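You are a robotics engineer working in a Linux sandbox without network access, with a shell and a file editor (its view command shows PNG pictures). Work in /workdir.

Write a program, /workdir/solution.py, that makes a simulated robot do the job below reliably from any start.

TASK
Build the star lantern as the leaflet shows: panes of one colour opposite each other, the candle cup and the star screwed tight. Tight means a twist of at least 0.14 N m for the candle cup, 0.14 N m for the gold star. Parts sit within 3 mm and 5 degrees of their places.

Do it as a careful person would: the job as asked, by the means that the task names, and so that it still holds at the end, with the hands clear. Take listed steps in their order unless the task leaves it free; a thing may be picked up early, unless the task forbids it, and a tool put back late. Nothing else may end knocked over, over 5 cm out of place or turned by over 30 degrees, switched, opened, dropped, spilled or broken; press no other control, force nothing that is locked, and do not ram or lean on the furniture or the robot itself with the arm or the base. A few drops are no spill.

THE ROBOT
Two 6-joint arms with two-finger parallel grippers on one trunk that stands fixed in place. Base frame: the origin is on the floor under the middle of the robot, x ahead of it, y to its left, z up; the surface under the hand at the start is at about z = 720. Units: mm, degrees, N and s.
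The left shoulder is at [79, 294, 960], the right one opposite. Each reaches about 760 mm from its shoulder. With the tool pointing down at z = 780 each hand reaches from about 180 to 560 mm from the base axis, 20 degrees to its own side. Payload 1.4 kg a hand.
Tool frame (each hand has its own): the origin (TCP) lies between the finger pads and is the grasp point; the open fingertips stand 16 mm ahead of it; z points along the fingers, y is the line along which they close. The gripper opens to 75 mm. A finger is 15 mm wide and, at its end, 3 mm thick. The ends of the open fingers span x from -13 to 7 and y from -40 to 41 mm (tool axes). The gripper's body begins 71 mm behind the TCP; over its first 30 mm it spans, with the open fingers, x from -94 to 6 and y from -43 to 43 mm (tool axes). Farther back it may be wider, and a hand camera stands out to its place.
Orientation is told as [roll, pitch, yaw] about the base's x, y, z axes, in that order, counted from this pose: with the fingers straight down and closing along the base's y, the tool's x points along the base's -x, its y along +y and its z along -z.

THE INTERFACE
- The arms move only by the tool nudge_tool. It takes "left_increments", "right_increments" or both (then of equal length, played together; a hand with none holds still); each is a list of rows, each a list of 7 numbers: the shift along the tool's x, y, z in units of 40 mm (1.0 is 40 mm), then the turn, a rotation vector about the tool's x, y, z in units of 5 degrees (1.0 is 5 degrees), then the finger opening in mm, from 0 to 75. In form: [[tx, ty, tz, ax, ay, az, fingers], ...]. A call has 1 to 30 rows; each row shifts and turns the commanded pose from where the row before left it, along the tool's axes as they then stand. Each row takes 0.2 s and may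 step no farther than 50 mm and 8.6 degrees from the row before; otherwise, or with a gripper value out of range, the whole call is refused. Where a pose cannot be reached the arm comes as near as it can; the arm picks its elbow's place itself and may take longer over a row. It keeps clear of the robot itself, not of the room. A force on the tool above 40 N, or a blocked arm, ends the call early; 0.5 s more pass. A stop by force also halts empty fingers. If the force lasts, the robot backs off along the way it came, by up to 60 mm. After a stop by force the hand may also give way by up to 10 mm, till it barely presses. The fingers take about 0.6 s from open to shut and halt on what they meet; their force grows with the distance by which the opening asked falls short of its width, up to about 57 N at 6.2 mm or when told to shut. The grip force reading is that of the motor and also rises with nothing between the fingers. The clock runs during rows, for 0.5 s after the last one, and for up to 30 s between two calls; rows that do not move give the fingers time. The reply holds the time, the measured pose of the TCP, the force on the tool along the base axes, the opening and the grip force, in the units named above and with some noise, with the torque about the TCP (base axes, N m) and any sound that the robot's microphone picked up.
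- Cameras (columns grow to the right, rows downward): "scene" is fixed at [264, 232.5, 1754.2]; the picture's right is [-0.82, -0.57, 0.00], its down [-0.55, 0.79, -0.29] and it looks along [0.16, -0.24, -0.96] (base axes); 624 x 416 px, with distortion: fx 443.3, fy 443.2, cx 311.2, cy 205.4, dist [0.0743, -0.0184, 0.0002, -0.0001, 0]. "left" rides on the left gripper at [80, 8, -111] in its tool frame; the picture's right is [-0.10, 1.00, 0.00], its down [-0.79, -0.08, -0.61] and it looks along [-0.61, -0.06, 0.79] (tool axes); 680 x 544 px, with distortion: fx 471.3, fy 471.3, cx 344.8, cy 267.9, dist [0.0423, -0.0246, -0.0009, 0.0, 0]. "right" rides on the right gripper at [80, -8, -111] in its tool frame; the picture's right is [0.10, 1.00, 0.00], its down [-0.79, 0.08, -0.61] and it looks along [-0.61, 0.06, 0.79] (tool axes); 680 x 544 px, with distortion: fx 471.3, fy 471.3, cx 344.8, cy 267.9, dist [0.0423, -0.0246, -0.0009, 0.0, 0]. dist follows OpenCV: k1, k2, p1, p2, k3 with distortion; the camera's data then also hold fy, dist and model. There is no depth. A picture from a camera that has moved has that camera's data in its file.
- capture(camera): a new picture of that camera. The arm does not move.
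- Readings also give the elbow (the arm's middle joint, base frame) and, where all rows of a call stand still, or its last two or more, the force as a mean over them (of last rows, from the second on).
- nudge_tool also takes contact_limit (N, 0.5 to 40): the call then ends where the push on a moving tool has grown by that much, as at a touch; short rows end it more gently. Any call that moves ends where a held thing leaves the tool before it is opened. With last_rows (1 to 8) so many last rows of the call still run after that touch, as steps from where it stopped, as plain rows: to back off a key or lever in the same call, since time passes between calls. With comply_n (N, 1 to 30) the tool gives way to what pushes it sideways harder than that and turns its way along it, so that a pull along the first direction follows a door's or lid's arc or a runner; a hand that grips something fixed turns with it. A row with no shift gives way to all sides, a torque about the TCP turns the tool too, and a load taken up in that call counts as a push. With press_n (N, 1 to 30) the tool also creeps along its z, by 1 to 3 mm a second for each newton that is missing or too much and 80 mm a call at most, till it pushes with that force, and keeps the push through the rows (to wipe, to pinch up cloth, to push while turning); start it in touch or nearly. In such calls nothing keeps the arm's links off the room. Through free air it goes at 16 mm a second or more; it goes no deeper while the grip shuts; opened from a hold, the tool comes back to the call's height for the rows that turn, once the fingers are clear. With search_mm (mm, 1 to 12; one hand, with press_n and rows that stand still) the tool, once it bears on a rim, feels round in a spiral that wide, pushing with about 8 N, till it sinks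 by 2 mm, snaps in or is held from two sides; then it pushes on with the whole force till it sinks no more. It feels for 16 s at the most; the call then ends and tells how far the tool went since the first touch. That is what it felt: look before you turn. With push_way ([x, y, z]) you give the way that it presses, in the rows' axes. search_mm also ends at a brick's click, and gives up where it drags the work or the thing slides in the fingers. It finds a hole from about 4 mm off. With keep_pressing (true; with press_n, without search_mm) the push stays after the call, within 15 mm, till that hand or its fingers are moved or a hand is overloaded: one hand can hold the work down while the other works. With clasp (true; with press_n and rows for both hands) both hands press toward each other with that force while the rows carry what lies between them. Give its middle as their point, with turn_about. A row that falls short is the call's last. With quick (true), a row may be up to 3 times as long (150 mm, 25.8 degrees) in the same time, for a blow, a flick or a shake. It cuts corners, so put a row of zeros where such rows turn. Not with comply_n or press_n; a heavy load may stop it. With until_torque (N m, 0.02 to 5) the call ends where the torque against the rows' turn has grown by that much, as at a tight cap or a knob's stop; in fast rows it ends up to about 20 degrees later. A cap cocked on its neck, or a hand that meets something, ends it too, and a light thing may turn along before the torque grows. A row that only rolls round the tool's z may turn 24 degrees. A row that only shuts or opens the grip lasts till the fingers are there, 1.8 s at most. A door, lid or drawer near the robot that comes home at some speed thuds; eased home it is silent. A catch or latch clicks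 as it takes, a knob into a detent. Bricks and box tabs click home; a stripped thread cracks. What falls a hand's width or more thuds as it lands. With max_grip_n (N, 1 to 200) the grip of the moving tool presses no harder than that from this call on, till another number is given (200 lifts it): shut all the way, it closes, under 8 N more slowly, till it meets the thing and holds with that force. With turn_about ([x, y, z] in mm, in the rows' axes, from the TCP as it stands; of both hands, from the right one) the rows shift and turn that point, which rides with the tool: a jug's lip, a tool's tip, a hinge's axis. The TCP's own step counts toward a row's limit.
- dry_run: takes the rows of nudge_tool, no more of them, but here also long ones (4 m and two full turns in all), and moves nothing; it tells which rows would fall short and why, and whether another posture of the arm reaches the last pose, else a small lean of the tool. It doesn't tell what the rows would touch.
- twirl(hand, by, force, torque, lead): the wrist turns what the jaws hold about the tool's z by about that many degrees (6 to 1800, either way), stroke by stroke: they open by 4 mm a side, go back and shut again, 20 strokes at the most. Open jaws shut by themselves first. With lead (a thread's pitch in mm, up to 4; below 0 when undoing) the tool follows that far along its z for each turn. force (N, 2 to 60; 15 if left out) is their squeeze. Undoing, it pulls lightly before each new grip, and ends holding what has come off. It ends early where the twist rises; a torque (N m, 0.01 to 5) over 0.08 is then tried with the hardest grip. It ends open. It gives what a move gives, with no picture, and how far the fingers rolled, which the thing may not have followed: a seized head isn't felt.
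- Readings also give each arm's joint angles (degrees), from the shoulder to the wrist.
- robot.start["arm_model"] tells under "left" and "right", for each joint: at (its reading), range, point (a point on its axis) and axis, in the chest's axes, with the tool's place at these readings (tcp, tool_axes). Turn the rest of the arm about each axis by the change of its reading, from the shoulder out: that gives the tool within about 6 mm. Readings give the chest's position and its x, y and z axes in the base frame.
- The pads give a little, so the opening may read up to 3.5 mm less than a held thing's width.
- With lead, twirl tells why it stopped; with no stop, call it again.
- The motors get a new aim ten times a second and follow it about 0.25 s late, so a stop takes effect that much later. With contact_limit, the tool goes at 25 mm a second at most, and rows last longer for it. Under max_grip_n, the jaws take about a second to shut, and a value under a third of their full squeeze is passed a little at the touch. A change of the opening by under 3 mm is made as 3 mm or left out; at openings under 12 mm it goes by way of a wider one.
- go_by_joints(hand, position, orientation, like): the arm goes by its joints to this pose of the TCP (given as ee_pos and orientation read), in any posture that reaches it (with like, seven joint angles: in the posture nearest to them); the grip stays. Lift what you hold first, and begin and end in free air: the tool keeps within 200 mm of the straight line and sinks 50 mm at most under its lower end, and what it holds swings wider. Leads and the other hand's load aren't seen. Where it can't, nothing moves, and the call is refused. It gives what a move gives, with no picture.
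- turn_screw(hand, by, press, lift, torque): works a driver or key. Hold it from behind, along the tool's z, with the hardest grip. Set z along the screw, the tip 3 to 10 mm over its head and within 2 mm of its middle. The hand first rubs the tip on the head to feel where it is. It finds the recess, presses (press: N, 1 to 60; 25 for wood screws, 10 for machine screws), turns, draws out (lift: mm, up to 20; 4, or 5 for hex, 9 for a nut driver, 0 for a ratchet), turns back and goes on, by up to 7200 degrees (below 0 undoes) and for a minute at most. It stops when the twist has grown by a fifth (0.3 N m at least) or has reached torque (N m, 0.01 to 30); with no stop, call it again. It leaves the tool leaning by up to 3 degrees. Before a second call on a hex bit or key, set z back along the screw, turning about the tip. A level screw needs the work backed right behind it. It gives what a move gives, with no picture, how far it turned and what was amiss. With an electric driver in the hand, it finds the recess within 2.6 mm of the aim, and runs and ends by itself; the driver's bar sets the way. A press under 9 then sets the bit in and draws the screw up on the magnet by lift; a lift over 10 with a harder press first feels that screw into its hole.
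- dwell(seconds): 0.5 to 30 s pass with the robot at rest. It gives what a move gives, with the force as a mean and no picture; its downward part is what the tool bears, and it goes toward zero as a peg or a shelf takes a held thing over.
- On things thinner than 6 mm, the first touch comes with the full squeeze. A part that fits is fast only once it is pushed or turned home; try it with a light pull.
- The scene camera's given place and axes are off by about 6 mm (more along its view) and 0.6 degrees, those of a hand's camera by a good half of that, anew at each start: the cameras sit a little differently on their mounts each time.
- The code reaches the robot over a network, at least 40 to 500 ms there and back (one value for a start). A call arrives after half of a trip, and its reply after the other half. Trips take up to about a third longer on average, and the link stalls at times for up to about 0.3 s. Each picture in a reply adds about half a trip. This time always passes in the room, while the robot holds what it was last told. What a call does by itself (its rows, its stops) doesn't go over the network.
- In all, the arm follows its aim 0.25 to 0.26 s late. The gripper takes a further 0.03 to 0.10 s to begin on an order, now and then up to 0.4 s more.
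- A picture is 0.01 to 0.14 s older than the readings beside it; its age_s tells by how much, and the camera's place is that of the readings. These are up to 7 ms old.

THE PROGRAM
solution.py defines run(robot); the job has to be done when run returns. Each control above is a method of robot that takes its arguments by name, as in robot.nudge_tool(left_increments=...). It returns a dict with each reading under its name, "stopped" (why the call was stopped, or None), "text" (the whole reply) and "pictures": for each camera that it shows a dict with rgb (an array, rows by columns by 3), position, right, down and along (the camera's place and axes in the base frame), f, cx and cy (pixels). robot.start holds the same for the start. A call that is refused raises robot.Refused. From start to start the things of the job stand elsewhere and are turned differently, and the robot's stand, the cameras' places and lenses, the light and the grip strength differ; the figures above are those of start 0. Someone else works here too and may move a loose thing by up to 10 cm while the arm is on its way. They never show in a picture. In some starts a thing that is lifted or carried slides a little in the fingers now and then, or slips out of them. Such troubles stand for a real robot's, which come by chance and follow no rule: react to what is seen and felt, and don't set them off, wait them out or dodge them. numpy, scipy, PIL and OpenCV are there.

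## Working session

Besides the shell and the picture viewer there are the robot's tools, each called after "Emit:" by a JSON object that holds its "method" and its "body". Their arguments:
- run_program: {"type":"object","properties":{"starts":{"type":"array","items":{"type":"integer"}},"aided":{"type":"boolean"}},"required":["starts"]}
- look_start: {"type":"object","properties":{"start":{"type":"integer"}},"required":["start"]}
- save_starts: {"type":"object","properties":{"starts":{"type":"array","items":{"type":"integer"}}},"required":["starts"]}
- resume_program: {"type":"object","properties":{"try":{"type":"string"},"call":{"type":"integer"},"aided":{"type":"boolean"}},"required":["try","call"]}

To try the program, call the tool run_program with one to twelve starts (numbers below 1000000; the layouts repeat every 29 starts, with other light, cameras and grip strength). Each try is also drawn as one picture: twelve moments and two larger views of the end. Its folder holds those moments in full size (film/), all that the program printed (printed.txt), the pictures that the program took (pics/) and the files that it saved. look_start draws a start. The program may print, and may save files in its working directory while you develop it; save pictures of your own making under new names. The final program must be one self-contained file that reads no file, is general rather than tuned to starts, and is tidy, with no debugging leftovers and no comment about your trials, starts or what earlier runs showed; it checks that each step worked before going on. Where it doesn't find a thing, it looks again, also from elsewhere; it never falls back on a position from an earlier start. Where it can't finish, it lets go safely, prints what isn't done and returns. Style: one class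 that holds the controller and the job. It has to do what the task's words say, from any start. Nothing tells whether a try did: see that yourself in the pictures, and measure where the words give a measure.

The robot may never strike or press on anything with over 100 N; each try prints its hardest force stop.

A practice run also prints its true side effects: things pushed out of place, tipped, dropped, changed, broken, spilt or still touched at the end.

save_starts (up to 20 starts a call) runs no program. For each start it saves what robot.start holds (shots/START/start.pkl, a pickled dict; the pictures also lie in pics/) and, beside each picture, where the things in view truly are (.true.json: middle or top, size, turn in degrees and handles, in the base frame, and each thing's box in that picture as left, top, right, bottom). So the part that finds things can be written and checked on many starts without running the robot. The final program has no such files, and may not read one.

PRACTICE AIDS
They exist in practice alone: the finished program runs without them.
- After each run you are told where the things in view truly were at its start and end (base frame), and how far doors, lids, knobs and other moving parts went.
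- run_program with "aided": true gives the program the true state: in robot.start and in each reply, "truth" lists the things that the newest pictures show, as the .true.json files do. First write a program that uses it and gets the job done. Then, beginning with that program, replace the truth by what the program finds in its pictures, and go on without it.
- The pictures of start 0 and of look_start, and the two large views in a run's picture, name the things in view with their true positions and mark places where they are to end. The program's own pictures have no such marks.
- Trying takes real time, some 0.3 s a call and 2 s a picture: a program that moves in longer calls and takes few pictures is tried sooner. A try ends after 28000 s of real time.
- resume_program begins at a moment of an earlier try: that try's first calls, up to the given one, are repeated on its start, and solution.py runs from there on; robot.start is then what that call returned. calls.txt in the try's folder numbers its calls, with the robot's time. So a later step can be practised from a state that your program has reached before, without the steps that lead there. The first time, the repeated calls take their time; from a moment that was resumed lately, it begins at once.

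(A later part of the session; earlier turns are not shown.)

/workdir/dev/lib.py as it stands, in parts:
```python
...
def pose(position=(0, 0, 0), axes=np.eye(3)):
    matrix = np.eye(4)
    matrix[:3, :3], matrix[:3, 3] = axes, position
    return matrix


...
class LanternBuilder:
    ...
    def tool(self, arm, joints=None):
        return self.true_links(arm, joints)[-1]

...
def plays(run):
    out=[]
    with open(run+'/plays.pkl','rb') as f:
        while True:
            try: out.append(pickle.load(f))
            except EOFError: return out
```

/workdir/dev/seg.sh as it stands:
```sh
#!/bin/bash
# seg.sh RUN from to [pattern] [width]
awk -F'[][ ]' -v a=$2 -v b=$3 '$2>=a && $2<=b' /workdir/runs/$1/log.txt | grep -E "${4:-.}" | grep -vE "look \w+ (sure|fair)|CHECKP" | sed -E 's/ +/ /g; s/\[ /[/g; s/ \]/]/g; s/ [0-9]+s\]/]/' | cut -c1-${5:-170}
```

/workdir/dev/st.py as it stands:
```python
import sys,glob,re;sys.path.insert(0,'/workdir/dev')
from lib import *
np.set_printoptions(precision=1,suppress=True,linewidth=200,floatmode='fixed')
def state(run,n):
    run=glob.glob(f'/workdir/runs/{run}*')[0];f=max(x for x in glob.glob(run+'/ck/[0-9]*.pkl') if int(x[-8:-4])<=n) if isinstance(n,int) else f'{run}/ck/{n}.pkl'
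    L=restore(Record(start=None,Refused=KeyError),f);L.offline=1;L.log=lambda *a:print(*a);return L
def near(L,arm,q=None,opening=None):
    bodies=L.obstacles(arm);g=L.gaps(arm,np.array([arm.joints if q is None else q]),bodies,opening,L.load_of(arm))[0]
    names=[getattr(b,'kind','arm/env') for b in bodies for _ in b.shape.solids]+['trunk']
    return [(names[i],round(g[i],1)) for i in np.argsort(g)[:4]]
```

```bash
cd /workdir; cat dev/devrun.py; cat dev/build.sh; cat t/full.py t/panes.py
```

```text
exec(open('/workdir/dev/dv.py').read())
KIND={'short candle':'candle','grooved post':'post','red pane':'pane','green pane':'pane','top frame':'frame','tin roof':'roof','candle cup':'cup','gold star':'star','lantern base':'base'}
class Counted:
    def __init__(s,robot,n=0): s.r=robot;s.n=n;s.start=robot.start;s.Refused=robot.Refused;s.truth={};s.log=None
    def __getattr__(s,k):
        f=getattr(s.r,k)
        def g(**kw):
            try: r=f(**kw)
            except s.Refused as e:
                if s.log: s.log('REFUSED',k,str(e)[:300])
                raise
            s.n+=1
            if isinstance(r,dict):
                if r.get('stopped') and s.log: s.log('STOP',k,r['stopped'])
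                if 'truth' in r: s.last_truth=r['truth']
                t=r.get('text','')
                if s.log and r.get('sound'): s.log('SOUND',r.get('sound'))
            return r
        return g
class Dev(LanternBuilder):
    loud=1
    def log(s,*a):
        if s.loud:
          with open('log.txt','a') as f: print(f'[{s.robot.n} {s.reply.get("time",0):.0f}s]',*[np.round(x,2) if isinstance(x,(float,np.floating,np.ndarray)) else x for x in a],file=f)
    def say(s,*a):
        s.log(*a);print(*[np.round(x,2) if isinstance(x,(float,np.floating,np.ndarray)) else x for x in a])
    def follow(s,arm,path,*a,**k):
        r=super().follow(arm,path,*a,**k);d=arm.joints-np.array(path)[-1]
        if r and (np.abs(d)>2).any(): s.log('SHORT',arm.name,d,'goal',np.array(path)[-1],s.reply['text'].split('\n')[0][:250])
        return r
    def play(s,arm,aims,**k):
        if s.reply.get('time',0)>getattr(s,'limit',1e9): raise TimeoutError('time limit')
        a0,q0,n=arm.aimed,arm.joints,s.robot.n;r=super().play(arm,aims,**k)
        if not getattr(s,'offline',0):
            with open('plays.pkl','ab') as f: pickle.dump(dict(n=n,arm=arm.name,a0=a0,q0=q0,aims=np.array(aims),q1=arm.joints,raw=s.reply[arm.name+'_joint angles'],ok=r,held=arm.held and arm.held.kind,tag=getattr(s,'tag',None),F=s.reply[arm.name+'_wrist_force'],T=s.reply[arm.name+'_wrist_torque'],w=arm.width,t=s.reply['time'],text=s.reply['text'].split('\ntime')[0][:300] if not s.reply['text'].startswith('time') else '',rest=s.resting(arm,q0)-q0,kick=arm.kick.copy()),f)
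        return r
    def note(s,*a): s.log('NOTE',*a)
    def report(s,w): s.log('REPORT',w);print(s.robot.n,w)
    def plan(s,parts,seat):
        t=time.process_time();P=super().plan(parts,seat);z=P.grip[:3,2]
        s.log('PLAN',P.part.kind,P.arm.name,P.score,'grip',P.grip[:3,3],'tilt %.0f'%np.degrees(np.arccos(-z[2])),'via' if P.place is not None else 'berth h%.0f lean%.0f'%(P.berth[2,3],np.degrees(np.arccos(P.berth[2,2]))),'cpu %.0f'%(time.process_time()-t));return P
    def plan_ahead(s,part):
        t=time.process_time();P=super().plan_ahead(part);s.log('AHEAD',P and (P.arm.name,round(P.score,1),(P.place-s.base.pose)[:2,3].round()),'cpu %.0f'%(time.process_time()-t));return P
    def find(s,view,part,near=None):
        r=super().find(view,part,near);s.log('  find',part.kind,view.name,r,getattr(part,'merit',0),'true',s.true(part));return r
    def over_mouth(s,arm,mouth,gap):
        s.mouth=mouth;s.log('  line',gap,difference(arm.held.pose,mouth));return super().over_mouth(arm,mouth,gap)
    def swing(s,arm,*a):
        n=s.robot.n;super().swing(arm,*a);s.off(arm,s.mouth,f'SWUNG{s.robot.n-n}')
    def swing_in(s,arm,*a):
        r=super().swing_in(arm,*a);s.off(arm,s.mouth,f'IN {r}');return r
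    def overlaps(s,pane,posts,view):
        r=super().overlaps(pane,posts,view);s.log('LAPS',r,[round(float(b.score),2) for b in posts]);return r
    def face_grooves(s,views,post):
        p=post.pose;super().face_grooves(views,post)
        if abs(difference(p,post.pose)).max()>1: s.log('GROOVES',difference(post.pose,p))
    def sits(s,part,seat,supports,views):
        r=super().sits(part,seat,supports,views);s.log('  sits',r,part.score,part.marks,[(round(float(b.score),2),b.marks) for b in supports]);return r
    def observe(s,arm,supports,*a):
        v=super().observe(arm,supports,*a)
        if getattr(s,'mouth',None) is not None: s.log('   obs',difference(arm.held.pose,s.mouth),'base',difference(s.base.pose,s.board.pose)[[0,1,5]],*[difference(b.pose,s.base.pose@b.seat)[3:] for b in supports or []],'sc',[(round(float(b.score),2),b.marks) for b in [s.base,*(supports or [])]])
        return v
    def slide(s,arm,goal,*a,**k):
        r=super().slide(arm,goal,*a,**k)
        if getattr(s,'film',0):
            s.log('  slid',difference(s.tool(arm),goal),'F',np.array(s.reply[arm.name+'_wrist_force']),'w',arm.width);s.look(s.other(arm))
        return r
    def tip_up(s,arm):
        s.film=0
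        try: super().tip_up(arm)
        finally: s.film=0
    def let_go(s,arm):
        if getattr(s,'mouth',None) is not None: s.off(arm,s.mouth,'LETGO')
        s.mouth=None;super().let_go(arm)
    def check_seat(s,arm,part,seat,supports):
        try: super().check_seat(arm,part,seat,supports)
        finally: s.log('SEAT',part.kind,part.score,None if part.pose is None else difference(part.pose,s.base.pose@seat))
    def take(s,arm,part,grip):
        super().take(arm,part,grip);s.log('TOOK',part.kind,arm.width,s.reply[arm.name+'_grip_force'])
        if getattr(s,'weigh',0) and part.kind in ('frame','roof','pane'):
            s.slide(arm,lifted(s.tool(arm),25));s.anchor(arm);q=arm.joints;a=s.resting(arm,q);b=s.band(arm,q)*(0,0,0,1,0,0);e=[]
            for w in (1,-1):
                s.play(arm,[*np.linspace(arm.aimed,a+w*2.2*b,8)[1:],a+w*2.2*b]);e.append((arm.aimed-a-(arm.joints-q))[3])
            s.relax(arm);per=s.lean(arm,q,Z,placed(part.pose,part.shape.middle*Z))[3];s.log('WEIGH',part.kind,HANDLING[part.kind].weight+np.mean(e)/per,'per',per,'half',(e[0]-e[1])/2,b[3])
    def job(s,start=0,stop=99,skip=()):
        for k,(name,step) in enumerate(s.steps(),-1):
            if start<=k<stop and k not in skip:
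                if k>=0: s.check(f'step{k}')
                s.log('STEP',k,name,'cpu %.0f'%time.process_time(),'MB',__import__('resource').getrusage(0).ru_maxrss//1024)
                try:
                    if not s.persist(step): s.say('FAILED',k,name);return
                except Exception as e:
                    import traceback;s.log('CRASH',traceback.format_exc()[-1200:]);s.say('CRASH',k,repr(e)[:80]);return
        s.check(f'step{min(stop,k+1)}');s.say('done',s.robot.n,'calls',s.reply['time'],'s cpu %.0f'%time.process_time())
    def keep(s,view,bodies=None):
        os.makedirs('v',exist_ok=True)
        bodies=s.known() if bodies is None else bodies
        pts=[s.project(view,placed(b.pose,m[0])) for b,m in zip(bodies,s.outlines(view,bodies,[],3))]
        pickle.dump((view.shot,view.name,np.concatenate(pts).astype(np.float32),s.project(view,np.array(getattr(s,'focus',None) if getattr(s,'focus',None) is not None else s.base.pose[:3,3]))),open(f'v/{view.n:04d}.pkl','wb'))
    def snap(s,name):
        s.check(f'{s.robot.n:04d}',True);v=super().snap(name);v.n=s.robot.n;v.shot=s.robot.shots=vars(s.robot).get('shots',-1)+1;return v
    def look(s,arm,unsure=()):
        t=time.process_time();p=s.tool(arm)@arm.mount;v=super().look(arm,unsure)
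        s.log('look',arm.name,'sure' if v.sure else 'fair' if v.fair else 'UNSURE',v.score,v.marks,'chg',difference(v.pose,p),'cpu %.1f'%(time.process_time()-t));s.keep(v);return v
    def measure(s,views,b,loose=()):
        p=b.guess;super().measure(views,b,loose);s.focus=placed(b.pose,b.shape.middle*Z)
        s.log('  measure',b.kind,b.score,b.marks,'chg',difference(b.pose,p),'vague',s.vagueness(b),'true',s.true(b))
        for v in views: s.keep(v)
    def see_grasp(s,arm):
        p=arm.grasp;v=super().see_grasp(arm);b=arm.held;s.focus=s.tool(arm)[:3,3];s.log('  grasp',b.score,b.marks,'chg',difference(arm.grasp,p),'w',arm.width);s.keep(v,[b]);return v
    def trim(s,arm,goal,point,weights,tries=10):
        n=s.robot.n;j=s.jacobian(arm,goal,point);m=j@(goal-arm.joints);s.tag='trim';r=super().trim(arm,goal,point,weights,tries);s.tag=None
        s.log('  trim',r,s.robot.n-n,m,'->',j@(goal-arm.joints));return r
    def off(s,arm,seat,tag=''):
        s.log('  off',tag,difference(arm.held.pose,seat),'F',np.array(s.reply[arm.name+'_wrist_force']),'aim-q',arm.aimed-s.resting(arm,arm.joints),'w',arm.width)
    def true(s,part):
        """truth of the nearest thing of that kind in the newest picture: centre relative to the base, tilt, yaw"""
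        th=getattr(s.robot,'last_truth',None) if 'last_truth' in vars(s.robot) else None
        if not th or part.pose is None: return None
        if isinstance(th,dict): th=th.get('things',th)
        c=[t for t in th if KIND.get(t['name'])==part.kind]
        if not c or getattr(s,'B',None) is None: return None
        mine=pose(s.B)@inverse(s.board.pose)@part.pose
        t=min(c,key=lambda t:np.linalg.norm(np.array(t['centre'])-mine[:3,3]-part.shape.middle*mine[:3,2]))
        return str(np.round(np.array(t['centre'])-placed(mine,(0,0,t['size'][2]/2)),1))+f" t{t.get('tilt')} y{t.get('yaw')}"
    def check(s,name,quiet=False):
        if getattr(s,'offline',0): return
        os.makedirs('ck',exist_ok=True)
        st={k:v for k,v in vars(s).items() if k!='robot'};st['reply']={k:v for k,v in s.reply.items() if k!='pictures'};st['n']=s.robot.n;st['shots']=vars(s.robot).get('shots',-1)+1
        class P(pickle.Pickler):
            def persistent_id(p,o):
                for k,v in SHAPES.items():
                    if o is v: return k
        with open(f'ck/{name}.pkl','wb') as f: P(f).dump(st)
        if not quiet: s.log('CHECKPOINT',name,s.robot.n)
def restore(robot,path):
    class U(pickle.Unpickler):
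        def persistent_load(p,k): return SHAPES[k]
    st=U(open(path,'rb')).load();L=Dev.__new__(Dev);L.robot=Counted(robot,st.pop('n'));vars(L).update(st);L.unrest=0;[vars(b).setdefault('missed',False) for b in L.things];[vars(b).setdefault('gap',4*(b.kind in THREADED and b.seat is None)) for b in L.things];[vars(a).setdefault(k,v) for a in L.arms for k,v in dict(adrift=False,bias=np.zeros(6),motors=a.joints).items()];[vars(a).update(wear=np.ones(6),kick=np.tile([1.4,1.15,1.15,1.1,1.2,1.15],(2,1))) for a in L.arms if not hasattr(a,'wear')];L.robot.log=L.log;return L
def begin(robot):
    L=Dev(Counted(robot));L.robot.log=L.log
    p=[t['centre'] for t in robot.start.get('truth',[]) if t['name']=='grooved post']
    if p: p=min(p,key=lambda c:c[1]);L.B=np.array([p[0]+130,p[1]-200,729])
    return L
def pics_of(run):
    import glob
    return [f for f in sorted(glob.glob(run+'/pics/*.png'),key=lambda f:int(os.path.basename(f).split('_')[0])) if not os.path.basename(f).startswith('000_')]
def replay(run,n):
    """the state just before the capture that is call n, with a robot that hands out the run's pictures from there on"""
    import json
    files=pics_of(run)
    def capture(camera):
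        f=files[L.shots];L.shots+=1;d=json.load(open(f[:-3]+'json'));assert camera in f,(camera,f)
        return {'pictures':{camera:{**d,'rgb':cv2.imread(f)[...,::-1]}}}
    L=restore(Record(start=None,Refused=KeyError,capture=capture),f'{run}/ck/{n-1:04d}.pkl');L.offline=1
    L.log=lambda *a:print(*[np.round(x,2) if isinstance(x,(float,np.floating,np.ndarray)) else x for x in a]);L.keep=lambda *a,**k:0
    return L

def plays(run):
    out=[]
    with open(run+'/plays.pkl','rb') as f:
        while True:
            try: out.append(pickle.load(f))
            except EOFError: return out
#!/bin/bash
# usage: build.sh script.py  (dev build)   |  build.sh final
cd /workdir/src
F="a_head.py a_const.py a_parts.py b0_init.py b_kin.py b_arm.py b_plan.py c_vision.py c_look.py $(ls d_*.py e_*.py f_*.py 2>/dev/null)"
if [ "$1" = final ]; then cat $F z_run.py > ../solution.py; else cat $F ../dev/devrun.py ../$1 > ../solution.py; fi
cat $F ../dev/devrun.py > ../dev/lib.py
python -m py_compile ../solution.py && wc -l ../solution.py
def run(robot):
    L=begin(robot);L.limit=3700;L.job(-1)
def run(robot):
    L=begin(robot);L.limit=2100;L.job(-1,8,skip=(0,1,2,3))
    if all(p.seat is not None for p in L.posts):
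        try:
            L.log('STEP putback')
            P=L.plan([p for p in L.panes if p.colour=='green'],L.base.pose@SEATS['pane']);L.fetch(P)
            L.travel(P.arm,L.reach(P.arm,pose((0,60,110))@L.tool(P.arm)))
        except Setback as e: L.say('prep',e)
        L.say('putback',L.persist(L.put_back))
        L.job(8,12)
```

```bash
cd /workdir; cut -c1-200 runs/035_start60/log.txt | head -60; cat > tmp/a60.py <<'E'
import sys;sys.path.insert(0,'/workdir/dev')
from st import *
L=state('035_start60',56)
print(L.board.pose[:3,3],L.base.pose[:3,3])
for b in L.things: print(b.kind,b.firm,None if b.pose is None else (b.pose[:3,3],b.pose[:3,2]))
for a in L.arms: print(a.errors.reshape(5,6))
E
python tmp/a60.py
```

```text
[0 0s] STEP -1 finding the parts cpu 3 MB 132
[8 16s]   find frame scene True 0.7 true [-0.2 -0.  -0. ] t0 y-42.0
[8 16s]   find roof scene True 0.47 true [  47.5 -363.4   -0.6] t0 y54.0
[8 16s]   find candle scene False 0 true None
[8 16s]   find cup scene True 0.5 true [ 77.7 142.7  -1. ] t0 y-95.0
[8 16s]   find star scene True 0.39 true [-202.4 -412.4   -4.9] t106 y-115.0
[12 38s] look left sure 0.55 212 chg [14.41 -3.86 -1.4  -3.23  1.42  2.24] cpu 0.9
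[15 44s] look left sure 0.83 666 chg [-2.14 -5.01 -1.48  0.33 -0.06  0.81] cpu 0.7
[18 52s] look left sure 0.78 544 chg [ 0.01  0.16 -1.04  0.09 -0.13  0.37] cpu 0.6
[24 70s] look right sure 0.78 335 chg [ 15.74 -10.42   0.37  -4.81   2.6    1.16] cpu 1.0
[27 78s] look right sure 0.61 602 chg [ 0.03 -2.92 -2.42 -0.08 -0.23  0.08] cpu 0.5
[30 83s] look right sure 0.76 328 chg [ 1.59 -3.33 -1.24 -0.28  0.03 -0.12] cpu 0.4
[33 92s] CHECKPOINT step0 33
[33 92s] STEP 0 the candle cup cpu 25 MB 177
[36 101s] look right sure 0.72 133 chg [ 0.8   0.85  0.27 -0.02 -0.29 -0.12] cpu 0.4
[36 101s]   measure cup 0.17 72 chg [ 0.3  -0.44 -0.   -0.    0.    0.15] vague 2.21 true [ 77.4 143.1  -1. ] t0 y-95.0
[36 101s]   measure cup 0.16 71 chg [ 0.44 -0.81  0.04 -0.01  0.02  0.8 ] vague 7.73 true [ 77.4 143.3  -1.1] t0 y-95.0
[36 101s]   measure cup 0.19 73 chg [ 0.13 -1.74  1.08 -1.21  3.88  3.13] vague 15.47 true [ 77.9 143.7  -1. ] t0 y-95.0
[36 101s]   find cup right False 0 true None
[40 112s] look left sure 0.78 233 chg [-3.73 -6.82  2.68  0.41  0.37  0.02] cpu 0.5
[40 112s]   measure cup 0.27 65 chg [-0.48  0.06 -0.01  0.   -0.01 -0.17] vague 3.18 true [ 78.2 142.7  -1. ] t0 y-95.0
[40 112s]   measure cup 0.28 65 chg [-0.77 -0.29 -0.05  0.05 -0.13 -0.23] vague 11.19 true [ 78.5 143.1  -1. ] t0 y-95.0
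[40 112s]   measure cup 0.27 62 chg [-0.31 -1.19 -1.92  1.45 -3.37  1.15] vague 35.71 true [ 78.2 143.6  -0.1] t0 y-95.0
[40 112s]   find cup left False 0 true None
[46 131s]   find cup scene True 0.5 true [ 78.3 141.2  -1. ] t0 y-95.0
[50 144s] look right sure 0.67 199 chg [ 0.43 -0.18 -2.27  0.23  0.63 -0.21] cpu 0.4
[50 144s]   measure cup 0.15 78 chg [-0.02  0.48  0.    0.   -0.01 -1.23] vague 1.85 true None
[50 144s]   measure cup 0.18 79 chg [-0.47  0.7  -0.01  0.06 -0.2  -3.29] vague 6.85 true None
[50 144s]   measure cup 0.2 100 chg [-0.08  0.67 -2.44  0.84 -2.92 -2.17] vague 15.88 true None
[50 144s]   find cup right False 0 true None
[53 153s] look left sure 0.83 306 chg [ 0.5  -3.12  1.79 -0.44 -0.14  0.06] cpu 0.6
[53 153s]   measure cup 0.32 63 chg [ 0.75 -0.33  0.01  0.   -0.01  0.38] vague 10.49 true [ 77.6 141.5  -1. ] t0 y-95.0
[53 153s]   measure cup 0.33 63 chg [ 0.89 -0.71 -0.06  0.03 -0.07  0.88] vague 46.63 true [ 77.5 141.7  -1. ] t0 y-95.0
[53 153s]   measure cup 0.32 63 chg [ 0.83 -0.68 -0.08  0.11 -0.23  0.67] vague 80.15 true [ 77.5 141.7  -1. ] t0 y-95.0
[53 153s]   find cup left False 0 true None
[54 153s]   find cup scene True 0.59 true [-1.   2.7 -0. ] t0 y-95.0
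[57 164s] look left sure 0.72 362 chg [ 0.46 -1.21  0.12 -0.32 -0.12 -0.09] cpu 0.5
[57 164s]   measure cup 0.79 55 chg [-1.05  2.21 -0.03 -0.02  0.    0.  ] vague 1.83 true [0.1 0.5 0. ] t0 y-95.0
[57 164s] REPORT Setback: the seat of the cup is out of reach
[62 181s] REPORT Setback: the seat of the cup is out of reach
[62 181s] REPORT Setback: the seat of the cup is out of reach
[62 181s] REPORT Setback: the seat of the cup is out of reach
[62 181s] REPORT Setback: the seat of the cup is out of reach
[62 181s] REPORT Setback: the seat of the cup is out of reach
[62 181s] REPORT Setback: the seat of the cup is out of reach
[62 181s] REPORT Setback: the seat of the cup is out of reach
[62 181s] REPORT Setback: the seat of the cup is out of reach
[62 181s] REPORT Setback: the seat of the cup is out of reach
[62 181s] FAILED 0 the candle cup
[566.7   1.3 729.0] [566.7   1.3 729.0]
board True (array([566.7,   1.3, 729.0]), array([-0.0, -0.0,  1.0]))
base True (array([566.7,   1.3, 729.0]), array([-0.0, -0.0,  1.0]))
post True (array([436.8, 201.4, 729.0]), array([-0.0, -0.0,  1.0]))
post True (array([436.8, 261.4, 729.0]), array([-0.0, -0.0,  1.0]))
post True (array([436.8, 321.4, 729.0]), array([-0.0, -0.0,  1.0]))
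post True (array([436.9, 381.4, 729.0]), array([-0.0, -0.0,  1.0]))
pane True (array([ 446.6, -223.6,  729.0]), array([-0.0, -0.0,  1.0]))
pane True (array([ 446.5, -275.6,  729.0]), array([-0.0, -0.0,  1.0]))
pane True (array([ 446.5, -327.6,  729.0]), array([-0.0, -0.0,  1.0]))
pane True (array([ 446.5, -379.6,  729.0]), array([-0.0, -0.0,  1.0]))
frame False (array([600.0, 262.3, 729.0]), array([-0.0,  0.0,  1.0]))
roof False (array([558.2,  24.7, 729.0]), array([-0.0, -0.0,  1.0]))
candle False None
cup False (array([470.7,  46.6, 729.0]), array([-0.0, -0.0,  1.0]))
star False (array([592.8, 354.2, 748.6]), array([-0.5, -0.9, -0.2]))
[[ 8.4 -8.3 -2.0  0.3 -0.2  0.2]
 [ 1.0 -0.6  0.6 -0.1 -2.1  3.6]
 [ 0.0  0.4  0.2 -0.2 -0.0  0.0]
 [ 0.0  0.0  0.0 -0.1 -0.0  0.1]
 [-0.1 -0.0 -0.0 -0.0 -0.0  0.1]]
[[25.2 -4.8 -1.8 -0.1 -0.1  0.1]
 [ 0.3  0.1  1.0  2.9 -2.4  1.7]
 [ 0.0  0.1  0.2  0.1  0.1  0.0]
 [ 0.0  0.0  0.0  0.1  0.1  0.0]
 [-0.0  0.0  0.0  0.0  0.2  0.0]]
```

View /workdir/runs/035_start60/film.png

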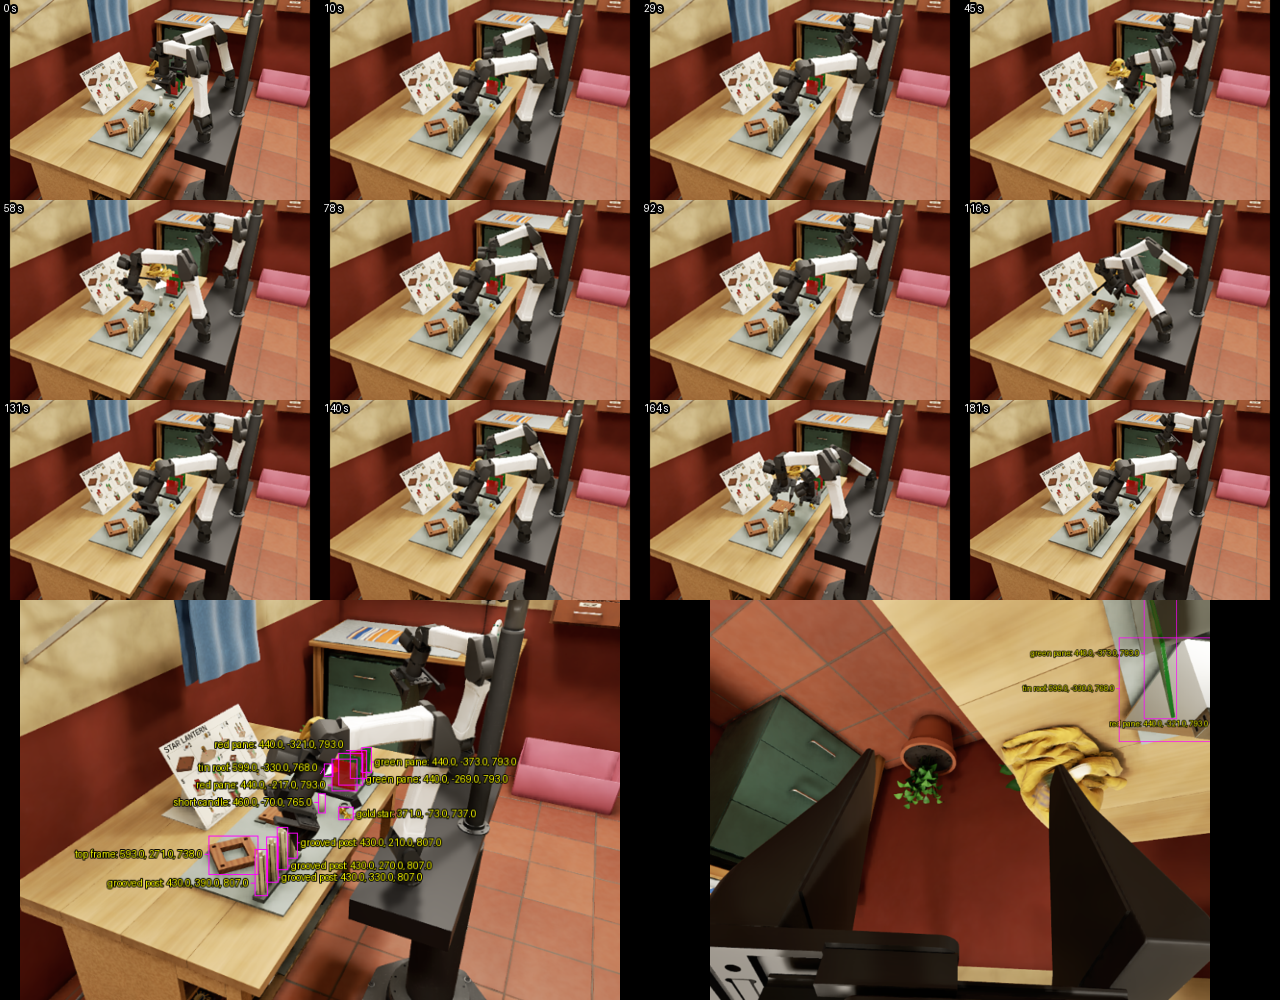

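```bash
cd /workdir; ls runs/035_start60/pics | head -20; python - <<'E'
import cv2,glob
f=sorted(glob.glob('/workdir/runs/035_start60/pics/*scene.png'))
print(f)
a=[cv2.resize(cv2.imread(x),None,fx=1.5,fy=1.5,interpolation=cv2.INTER_CUBIC) for x in f[1:3]]
import numpy as np
cv2.imwrite('/workdir/tmp/m.png',np.vstack(a))
E
```

```text
000_left.json
000_left.png
000_right.json
000_right.png
000_scene.json
000_scene.png
003_scene.json
003_scene.png
010_scene.json
010_scene.png
016_left.json
016_left.png
020_left.json
020_left.png
024_left.json
024_left.png
033_right.json
033_right.png
037_right.json
037_right.png
['/workdir/runs/035_start60/pics/000_scene.png', '/workdir/runs/035_start60/pics/003_scene.png', '/workdir/runs/035_start60/pics/010_scene.png', '/workdir/runs/035_start60/pics/063_scene.png', '/workdir/runs/035_start60/pics/073_scene.png']
```

View /workdir/tmp/m.png

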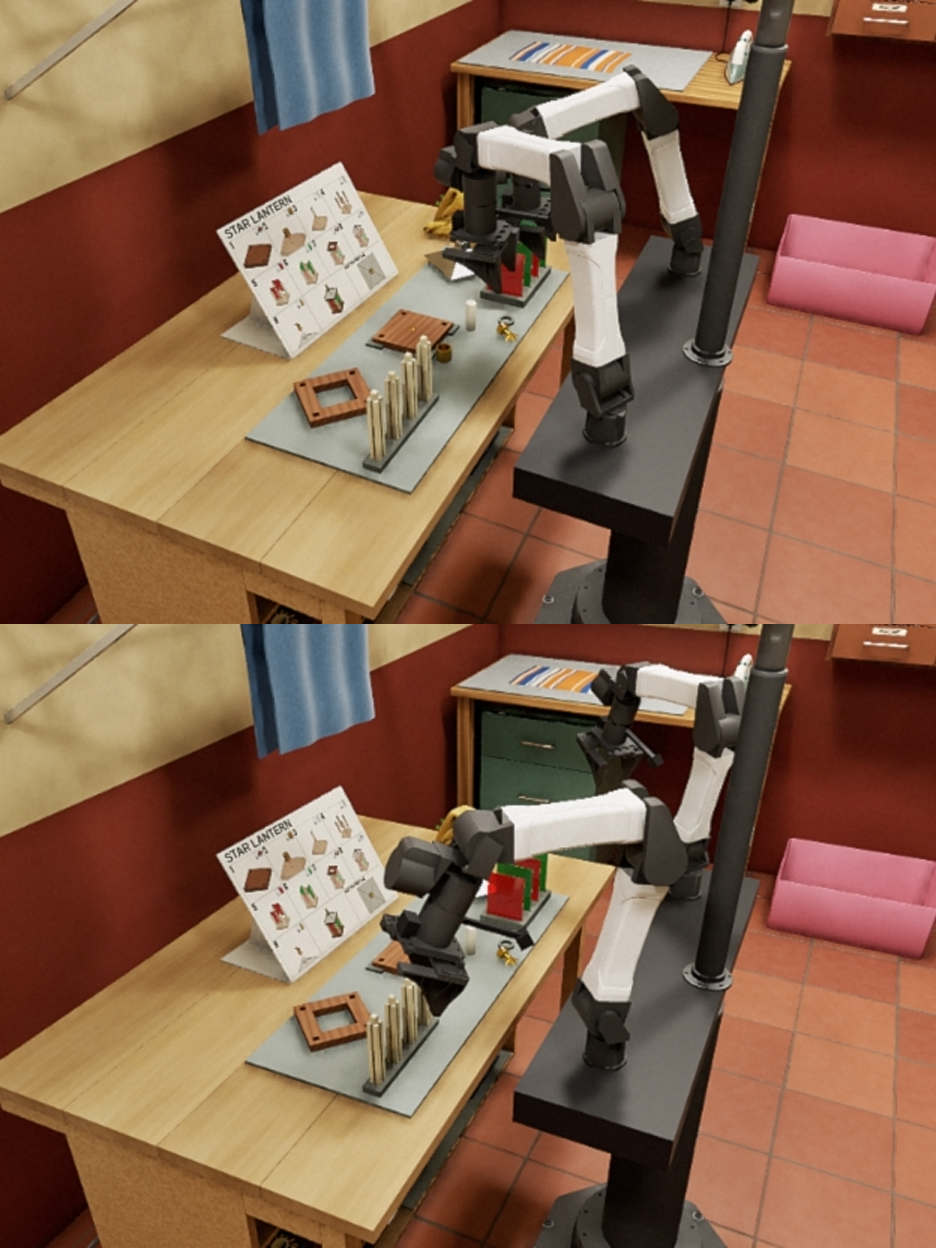

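```bash
cd /workdir; cat src/c_vision.py
```

```text
    # ---------------------------------------------------------------- fitting models to pictures

    @staticmethod
    def view_of(picture, name):
        left, _, right = np.linalg.svd(np.array([picture['right'], picture['down'], picture['along']]).T)
        image = np.asarray(picture['rgb'], np.float32)
        return Record(name=name, image=image, size=np.array(image.shape[1::-1]), maps=None, screens=[],
                      focal=np.array([picture['f'], picture.get('fy', picture['f'])]),
                      centre=np.array([picture['cx'], picture['cy']]),
                      dist=np.array(picture.get('dist', [0.0] * 5), float),
                      pose=pose(picture['position'], left @ right))

    @staticmethod
    def project(view, points):
        local = (points - view.pose[:3, 3]) @ view.pose[:3, :3]
        depth = np.maximum(local[..., 2], 1.0)
        x, y = local[..., 0] / depth, local[..., 1] / depth
        k1, k2, p1, p2 = view.dist[:4]
        r2 = np.minimum(x * x + y * y, 2.0)
        gain = 1 + r2 * (k1 + r2 * k2)
        return np.stack([x * gain + 2 * p1 * x * y + p2 * (r2 + 2 * x * x),
                         y * gain + 2 * p2 * x * y + p1 * (r2 + 2 * y * y)], -1) * view.focal + view.centre

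    @staticmethod
    def at_height(view, pixels, height):
        """Where the rays through some pixels meet a level plane."""
        lens = np.c_[np.r_[np.diag(view.focal), [[0, 0]]], np.r_[view.centre, 1]]
        flat = cv2.undistortPoints(np.array(pixels, float).reshape(-1, 1, 2), lens, view.dist).reshape(-1, 2)
        rays = np.c_[flat, np.ones(len(flat))] @ view.pose[:3, :3].T
        return view.pose[:3, 3] + rays * (height - view.pose[2, 3]) / np.minimum(rays[:, 2:], -1e-3)

    def visible(self, view, points, bodies):
        """Which points lie in the picture with no body in front of them."""
        eye, along = view.pose[:3, 3], view.pose[:3, 2]
        pixels = self.project(view, points)
        shown = ((points - eye) @ along > 20) & (pixels > 4).all(1) & (pixels < view.size - 5).all(1)
        planes, boxes = solids_of([*view.screens, *bodies])
        corners, depths = self.project(view, boxes), (boxes - eye) @ along
        margin = np.where(depths.min(1) < 10, 1e6, 8 * view.focal[0] / depths.min(1).clip(10))[:, None]
        low, high = corners.min(1) - margin, corners.max(1) + margin
        u, v = pixels[:, :1], pixels[:, 1:]
        point, solid = np.nonzero((u > low[:, 0]) & (u < high[:, 0]) & (v > low[:, 1]) & (v < high[:, 1])
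                                  & shown[:, None] & (depths.max(1) > 0))
        room = (planes[..., 3] - 0.4 - planes[..., :3] @ eye)[solid]
        rate = np.einsum('nkd,nd->nk', planes[solid, :, :3], points[point] - eye) + 1e-9
        reach = room / rate
        hidden = np.where(rate < 0, reach, 0).max(1, initial=0) < np.where(rate > 0, reach, 1).min(1, initial=1)
        shown[point[hidden]] = False
        return shown

    @staticmethod
    def edge_marks(view, body, spacing):
        """Points along a body's edges, with the edges' directions, in the body's frame."""
        eye = placed(inverse(body.pose), view.pose[:3, 3])
        edges = [body.shape.edges]
        for radius, foot, top in body.shape.rods:
            sides = np.arctan2(eye[1], eye[0]) + np.array([-1, 1]) * np.arccos(radius / max(np.hypot(*eye[:2]), radius))
            edges.append([[(radius * np.cos(a), radius * np.sin(a), z) for z in (foot, top)] for a in sides])
        edges = np.concatenate(edges)
        along, sight = edges[:, 1] - edges[:, 0], edges.mean(1) - eye
        across = along - unit(sight) * (along * unit(sight)).sum(1, keepdims=True)
        length = np.linalg.norm(across, axis=1) / np.linalg.norm(sight, axis=1) * view.focal[0]
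        counts = np.clip(np.round(length / spacing), 1, 60).astype(int)
        index = np.repeat(np.arange(len(edges)), counts)
        share = (np.arange(len(index)) - np.repeat(np.cumsum(counts) - counts, counts) + 0.7) / (counts[index] + 0.4)
        return edges[index, 0] + share[:, None] * along[index], unit(along)[index]

    def outlines(self, view, bodies, others, spacing=5.0):
        """For each body, those of its edge marks that the view can see."""
        marks = [self.edge_marks(view, body, spacing) for body in bodies]
        points = np.concatenate([placed(body.pose, mark[0]) for body, mark in zip(bodies, marks)])
        shown = np.split(self.visible(view, points, [*bodies, *others]), np.cumsum([len(mark[0]) for mark in marks]))
        return [(mark[0][seen], mark[1][seen]) for mark, seen in zip(marks, shown)]

    def traced(self, view, body, marks):
        """World points, pixels and picture normals of a body's outline at its present pose."""
        points = placed(body.pose, marks[0])
        pixels = self.project(view, points)
        tangents = unit(self.project(view, placed(body.pose, marks[0] + marks[1])) - pixels)
        return points, pixels, tangents[:, ::-1] * [-1, 1]

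    @staticmethod
    def nearest_edges(view, pixels, normals, width):
        """How far along each normal the likeliest picture edge lies, and how distinct it is."""
        steps = np.arange(-int(5 * width) - 5, int(5 * width) + 6) / 2
        tangents = normals[:, ::-1] * [-1, 1]
        profile = 0
        for side in (-1.5, 0, 1.5):
            grid = (pixels + side * tangents)[:, None] + steps[:, None] * normals[:, None]
            profile = profile + cv2.remap(view.image, grid.astype(np.float32), None, cv2.INTER_LINEAR,
                                          borderMode=cv2.BORDER_REPLICATE) / 3
        slope = np.linalg.norm(profile[:, 4:] - profile[:, :-4], axis=2)
        before, here, after = slope[:, :-2], slope[:, 1:-1], slope[:, 2:]
        contrast = here / (np.linalg.norm(profile[:, 3:-3], axis=2) + 60) * ((here > before) & (here >= after))
        best = (np.minimum(contrast, 0.2) * np.exp(-0.5 * (steps[3:-3] / width) ** 2)).argmax(1)
        pick = np.arange(len(best)), best
        fraction = (before - after)[pick] / np.minimum((before - 2 * here + after)[pick], -1e-6)
        return steps[3:-3][best] + 0.25 * np.clip(fraction, -1, 1), np.clip((contrast[pick] - 0.015) / 0.06, 0, 1)

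    def solve(self, matches, free, width, rounds=2):
        """Moves the free cameras and bodies so that matched points land on their picture edges."""
        slots = {id(item): slice(6 * n, 6 * n + 6) for n, item in enumerate(free)}
        for _ in range(rounds):
            normal, pull = np.zeros((6 * len(free),) * 2), np.zeros(6 * len(free))
            for item in free:
                slot, firmness = slots[id(item)], np.linalg.inv(item.spread)
                normal[slot, slot], pull[slot] = firmness, firmness @ difference(item.guess, item.pose)
            for view, body, own, goals, normals, weights in matches:
                points = placed(body.pose, own)
                misses = ((goals - self.project(view, points)) * normals).sum(1)
                local = (points - view.pose[:3, 3]) @ view.pose[:3, :3]
                slope = np.c_[normals, -(normals * local[:, :2]).sum(1) / local[:, 2]] * view.focal[0] / local[:, 2:]
                slope = slope @ view.pose[:3, :3].T
                jacobian = np.zeros((len(own), len(pull)))
                for item, sign in ((view, -1), (body, 1), (getattr(body, 'carrier', None), 1)):
                    if id(item) in slots:
                        lever = np.radians(np.cross(points - item.pose[:3, 3], slope))
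                        jacobian[:, slots[id(item)]] = sign * np.c_[slope, lever]
                weights = weights / (1 + (2 * misses / width) ** 2) / max(width, 1)
                normal += jacobian.T @ (jacobian * weights[:, None])
                pull += jacobian.T @ (misses * weights)
            doubt = np.linalg.inv(normal)
            for item in free:
                slot, before = slots[id(item)], item.pose
                item.pose, item.doubt = moved(item.pose, (doubt @ pull)[slot]), doubt[slot, slot]
                for rider in getattr(item, 'riders', ()):
                    rider.pose, rider.guess = item.pose @ inverse(before) @ np.array([rider.pose, rider.guess])

    def matched(self, view, body, marks, width):
        """Pairs a body's marks with the picture edges within about some width."""
        _, pixels, normals = self.traced(view, body, marks)
        offsets, weights = self.nearest_edges(view, pixels, normals, width)
        return view, body, marks[0], pixels + offsets[:, None] * normals, normals, weights

    def fit(self, views, bodies, free, others=(), widths=(3, 2, 1.4, 1, 0.8)):
        """Refines poses by their edges. Each view and body is told how many marks it has and what share fits."""
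        pairs = [(view, body) for view in views for body in bodies]
        for number, width in enumerate(widths):
            if number in (0, 2):
                marks = [mark for view in views for mark in self.outlines(view, bodies, others)]
            matches = [self.matched(view, body, mark, width) for (view, body), mark in zip(pairs, marks) if len(mark[0])]
            self.solve(matches, free, width)
        for item in [*views, *bodies]:
            item.marks = item.hits = 0
        for view, body, own, goals, normals, weights in matches:
            misses = ((goals - self.project(view, placed(body.pose, own))) * normals).sum(1)
            for item in (view, body):
                item.marks += len(own)
                item.hits += (weights * np.exp(-(misses / 0.9) ** 2)).sum()
        for item in [*views, *bodies]:
            item.score = item.hits / (item.marks + 5)

    @staticmethod
    def edge_maps(view):
        """For eight directions, how near each pixel is to an edge of that direction."""
        if view.maps is None:
            view.scale = 1 if view.name == 'scene' else 2
            image = cv2.GaussianBlur(view.image, (0, 0), 0.5 * view.scale + 0.1)
            light = np.linalg.norm(image, axis=2) + 60
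            across, down = cv2.Sobel(image, -1, 1, 0) / 8, cv2.Sobel(image, -1, 0, 1) / 8
            xx, yy, xy = [(a * b).sum(2) / light ** 2 for a, b in ((across, across), (down, down), (across, down))]
            size = np.sqrt(xx + yy)
            ridge = size > 0.7 * cv2.dilate(size, np.ones((3, 3), np.uint8))
            strength = np.clip((size - 0.006) / 0.025, 0, 1) * ridge
            angle = np.arctan2(2 * xy, xx - yy) * 4 / np.pi
            maps = []
            for direction in range(8):
                layer = strength * np.clip(2.4 - 2 * np.abs((angle - direction + 4) % 8 - 4), 0, 1)
                layer = cv2.dilate(layer, np.ones((2 * view.scale - 1,) * 2, np.uint8))[::view.scale, ::view.scale]
                layer = cv2.GaussianBlur(layer, (0, 0), 0.7)
                maps.append(layer - 0.5 * cv2.blur(layer, (13, 13)))
            view.maps = np.array(maps, np.float32)
        return view.maps

    def search(self, view, bodies, item, starts, radius, others=(), keep=1, fixed=True):
        """Slides the outline over the picture from each starting pose of a camera or body. Gives the best poses."""
        maps = self.edge_maps(view)
        span = int(np.ceil(radius / view.scale))
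        windows = sliding_window_view(np.pad(maps, ((0, 0), (span, span), (span, span))), (2 * span + 1,) * 2, (1, 2))
        penalty = 1 - 0.2 * (np.hypot(*np.mgrid[-span:span + 1, -span:span + 1]) / span) ** 2
        origin, guess, found, marks = item.pose, item.guess, [], None
        for start in starts:
            item.pose = start
            if marks is None or item is not view:
                marks = self.outlines(view, bodies, others, 3.0 * view.scale)
                stride = 1 + sum(len(mark[0]) for mark in marks) // 400
                marks = [(points[::stride], along[::stride]) for points, along in marks]
            traces = [self.traced(view, body, mark) for body, mark in zip(bodies, marks)]
            pixels, normals = (np.concatenate([trace[n] for trace in traces]) for n in (1, 2))
            if len(pixels) < 8:
                continue
            cells = np.clip(np.round(pixels / view.scale).astype(int), 0, np.array(maps.shape[:0:-1]) - 1)
            directions = np.round(np.arctan2(normals[:, 1], normals[:, 0]) * 8 / np.pi).astype(int) % 8
            total = sum(windows[d, y, x] for d, (x, y) in zip(directions, cells)) * penalty / (len(cells) + 10)
            for _ in range(keep):
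                _, best, _, cell = cv2.minMaxLoc(total)
                found.append((best, start, marks, traces, (np.array(cell) - span) * view.scale))
                cv2.circle(total, cell, 2, -1.0, -1)
        poses = []
        for _, start, marks, traces, shift in sorted(found, key=lambda entry: -entry[0])[:keep]:
            item.pose = start
            item.guess = guess if fixed else start
            self.solve([(view, body, mark[0], trace[1] + shift, np.tile(axis, (len(mark[0]), 1)), np.ones(len(mark[0])))
                        for body, mark, trace in zip(bodies, marks, traces) for axis in np.eye(2)], [item], 8 + radius / 4)
            poses.append(item.pose)
        item.pose = origin
        return poses

    def match(self, view, bodies, item, starts, radius, others=(), keep=3):
        """Searches for a camera's or body's pose in one picture, refines the candidates and keeps the best."""
        best = (0.0, 0, item.pose, item.spread)
        for candidate in self.search(view, bodies, item, starts, radius, others, keep):
            item.pose = candidate
            self.fit([view], bodies, [item], others, (7, 4.5, 3, 2, 1.3, 0.8))
            if item.score > best[0]:
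                best = item.score, item.marks, item.pose, item.doubt
        item.score, item.marks, item.pose, item.doubt = best
        return item.score
```

```bash
cd /workdir; dev/seg.sh 035_start58 880 915 . 230 | head -70
```

```text
[880] look right UNSURE 0.0 0 chg [0. 0. 0. 0. 0. 0.] cpu 0.2
[880] measure pane 0.74 179 chg [-0.6 0.96 0.93 0.02 -0.09 0.17] vague 1.59 true [-2.4 0.8 0.3] t9 y90.0
[880] obs [1.45 2.51 10.87 3.23 -0.31 0.31] base [-0.66 1.15 -0.47] [-0.22 0.28 -0.19] [-0.02 -0.33 0.12] sc [(0.0, 0), (0.7, 156), (0.65, 61)]
[880] line 7.32 [1.84 2.69 10.86 3.23 -0.28 -0.58]
[890] trim False 8 [-8.9 -6.05 -5.44 -1.42 2.14 -1.07] -> [-3.77 -4.95 -0.7 -3.83 0.09 -0.45]
[892] look right UNSURE 0.0 0 chg [0. 0. 0. 0. 0. 0.] cpu 0.2
[892] measure pane 0.75 174 chg [0.54 1.45 1.1 0.33 -0.37 0.29] vague 1.71 true [-1.4 1.1 0.6] t10 y91.0
[892] REPORT Setback: the post is not as it was left
[897] SHORT right [0.56 3.86 1.53 -0.95 -0.36 -0.96] goal [21.66 1.32 68.94 -142.95 -21.7 -8.88] time: 1824.5
[899] SHORT right [0.28 4.18 1.1 -0.06 -0.05 -1.25] goal [21.66 1.32 68.94 -142.95 -21.7 -8.88] time: 1827.4
[901] SHORT right [0.26 3.69 1. 0.85 0.06 -1.22] goal [21.66 1.32 68.94 -142.95 -21.7 -8.88] time: 1830.3
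[901] REPORT Setback: the right arm does not get to its goal
[901] PLAN pane right 3.7 grip [0. 0. 110.] tilt 70 berth h128 lean8 cpu 1
[904] STOP nudge_tool stopped in row 6 (right hand): the arm was blocked; the commanded pose is now the measured one
[907] STOP nudge_tool stopped in row 15 (right hand): the arm was blocked; the commanded pose is now the measured one
[910] SHORT right [0.23 4.28 1.71 1.62 -1.18 0.04] goal [18.65 52.54 -48.2 -54.09 59.94 47.62] time: 1853.7
[910] REPORT Setback: the right arm does not get to its goal
[910] PLAN pane right 3.24 grip [0. 0. 110.] tilt 70 berth h128 lean8 cpu 0
[912] SHORT right [-0.16 4.54 1.03 2.23 -2.13 0.06] goal [18.65 52.54 -48.2 -54.09 59.94 47.62] time: 1860.7
[914] SHORT right [-0.13 4.77 0.43 2.52 -2.47 -0.2] goal [18.65 52.54 -48.2 -54.09 59.94 47.62] time: 1865.2
```

```bash
cd /workdir; cat > tmp/a58.py <<'E'
import sys;sys.path.insert(0,'/workdir/dev')
from st import *
np.set_printoptions(precision=1,suppress=True,linewidth=220)
P=plays('/workdir/runs/035_start58')
L=state('035_start58',892);arm=L.arms[1]
print('bias',arm.bias,'wear',arm.wear,'kick',arm.kick)
for p in P:
    if 880<=p['n']<=925:
        print(p['n'],p['arm'][0],len(p['aims']),'q1',p['q1'],'aim-q',p['aims'][-1]-p['q1'],'F',np.array(p['F']),'tcp',L.tool(arm,p['q1'])[:3,3],p['text'][:50])
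E
python tmp/a58.py; ls runs/035_start58/film | head -20; sed -n '890,915p' runs/035_start58/calls.txt | cut -c1-200
```

```text
bias [ 0.0 -4.1 -1.6 -2.2  2.3  0.0] wear [1.1 1.1 1.0 1.2 1.2 1.2] kick [[1.2 0.7 1.5 1.2 2.2 2.2]
 [1.4 1.3 1.2 2.2 1.1 1.0]]
881 r 9 q1 [ 18.4  52.3 -42.4 -60.9  62.0  49.7] aim-q [ 0.1  2.1  1.5  3.8 -3.3 -0.6] F [1.7 0.6 5.7] tcp [610.2   0.8 994.1] 
882 r 3 q1 [ 17.9  52.3 -41.9 -61.1  63.2  48.8] aim-q [ 0.3  2.7  1.0  3.0 -3.2 -0.4] F [-2.8 -1.1  4.3] tcp [609.1  -3.0 993.1] 
883 r 3 q1 [ 17.9  52.2 -41.4 -62.2  63.5  47.9] aim-q [ 0.0  2.7  0.7  3.6 -2.9  0.0] F [-7.9 -2.1  3.3] tcp [609.5  -2.3 992.9] 
884 r 3 q1 [ 17.7  52.2 -41.4 -62.3  63.5  47.3] aim-q [ 0.0  2.7  1.2  2.7 -2.5 -0.2] F [-9.2 -1.7  2.8] tcp [610.3  -4.0 993.1] 
885 r 3 q1 [ 17.7  52.3 -41.0 -63.6  63.8  46.7] aim-q [-0.0  2.6  0.8  3.8 -2.8  0.0] F [2.8 0.9 5.5] tcp [611.3  -3.0 993.2] 
886 r 3 q1 [ 17.7  51.1 -38.9 -64.7  63.7  46.0] aim-q [-0.2  3.3 -0.5  3.8 -2.4  0.1] F [-12.2  -2.4   1.6] tcp [608.4  -3.9 992.8] 
887 r 3 q1 [ 17.6  50.6 -37.5 -66.1  63.9  46.1] aim-q [-0.1  3.2 -0.3  4.0 -2.6 -0.0] F [-12.9  -2.8   1.1] tcp [608.0  -4.1 992.0] 
888 r 3 q1 [ 17.4  50.9 -37.8 -66.2  64.0  45.7] aim-q [-0.0  3.5  1.5  2.6 -2.6 -0.1] F [-1.7 -0.7  5.8] tcp [609.4  -5.5 991.7] 
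889 r 3 q1 [ 17.4  50.4 -36.6 -67.3  64.2  45.6] aim-q [ 0.0  3.7  0.8  3.6 -2.8 -0.1] F [-8.9 -1.7  3.8] tcp [608.5  -5.4 990.9] 
893 l 28 q1 [ 37.8 -12.0  14.0 -28.1   0.2   0.2] aim-q [ 0.2 -0.1 -0.1  0.1 -0.2 -0.2] F [ 1.3 -0.3 -0.3] tcp [ 295.1 -144.6 1027.3] 
895 r 37 q1 [  22.2    5.2   70.5 -143.9  -22.1   -9.8] aim-q [-0.6  0.0 -0.1  2.6 -2.0  0.9] F [-0.3  2.0  1.1] tcp [ 436.4 -226.1  857.4] 
898 r 5 q1 [  21.9    5.5   70.0 -143.0  -21.7  -10.1] aim-q [-0.3 -0.3  0.3  1.7 -2.3  1.2] F [ 0.3  1.1 -1.3] tcp [ 436.7 -226.7  854.7] 
900 r 5 q1 [  21.9    5.0   69.9 -142.1  -21.6  -10.1] aim-q [-0.3  0.2  0.4  0.8 -2.4  1.2] F [ 1.3  3.0 -2.4] tcp [ 436.0 -226.8  855.1] 
902 r 45 q1 [ 14.5  42.3 -15.1 -54.3   7.8  20.2] aim-q [  4.1  13.9 -31.7   2.1  50.1  27.5] F [-0.8  2.7 -1.9] tcp [ 572.7 -176.5  855.9] 
906 r 24 q1 [ 14.1  51.6 -33.5 -42.6  14.4  24.8] aim-q [  4.6   4.6 -13.3  -9.6  43.5  22.9] F [3.3 3.5 4.7] tcp [ 594.5 -158.9  864.1] 
909 r 23 q1 [ 18.9  56.8 -46.5 -52.5  58.8  47.7] aim-q [-0.2 -0.6 -0.3  0.3 -0.8 -0.0] F [8.2 1.6 0.3] tcp [602.3  -2.9 953.3] 
911 r 13 q1 [ 18.5  57.1 -47.2 -51.9  57.8  47.7] aim-q [ 0.2 -0.8  0.3 -0.4  0.1 -0.0] F [3.4 0.5 0.8] tcp [606.2  -7.8 952.2] 
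913 r 12 q1 [ 18.5  57.3 -47.8 -51.6  57.5  47.4] aim-q [ 0.1 -1.1  0.9 -0.7  0.4  0.2] F [5.0 2.2 1.5] tcp [607.1  -7.8 952.4] 
915 r 12 q1 [ 18.6  57.1 -47.4 -51.8  57.4  47.9] aim-q [ 0.0 -0.9  0.5 -0.4  0.5 -0.2] F [7.5 1.3 1.2] tcp [606.7  -6.9 952.3] 
917 r 43 q1 [  21.9    6.0   70.9 -141.4  -24.3   -8.8] aim-q [-0.2 -0.8 -0.5  0.1  0.2 -0.0] F [-0.1  0.7 -3.2] tcp [ 427.7 -239.2  843.5] 
923 r 21 q1 [  21.7    5.7   70.9 -141.0  -24.2   -9.0] aim-q [-0.0 -0.5 -0.6 -0.2  0.1  0.1] F [-0.2 -0.5 -3.7] tcp [ 427.2 -240.1  843.5] 
925 r 23 q1 [  21.5    5.4   71.1 -140.8  -24.4   -8.9] aim-q [ 0.1 -0.2 -0.7 -0.5  0.3  0.0] F [-0.9 -2.3 -2.5] tcp [ 426.7 -241.9  844.1] 
00_0s.png
01_52s.png
02_107s.png
03_196s.png
04_312s.png
05_490s.png
06_712s.png
07_877s.png
08_1081s.png
09_1413s.png
10_1737s.png
11_2060s.png
890 1804.5 s nudge_tool
891 1804.8 s capture
892 1805.7 s capture
893 1807.4 s go_by_joints
894 1813.8 s nudge_tool
895 1814.9 s go_by_joints
896 1820.0 s nudge_tool
897 1824.5 s nudge_tool
898 1825.6 s go_by_joints
899 1827.4 s nudge_tool
900 1828.5 s go_by_joints
901 1830.3 s nudge_tool
902 1831.9 s go_by_joints
903 1837.8 s nudge_tool
904 1839.7 s nudge_tool
905 1840.8 s go_by_joints
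906 1841.9 s go_by_joints
907 1845.8 s nudge_tool
908 1846.9 s go_by_joints
909 1848.0 s go_by_joints
910 1853.7 s nudge_tool
911 1855.3 s go_by_joints
912 1860.7 s nudge_tool
913 1861.7 s go_by_joints
914 1865.2 s nudge_tool
915 1866.3 s go_by_joints
```

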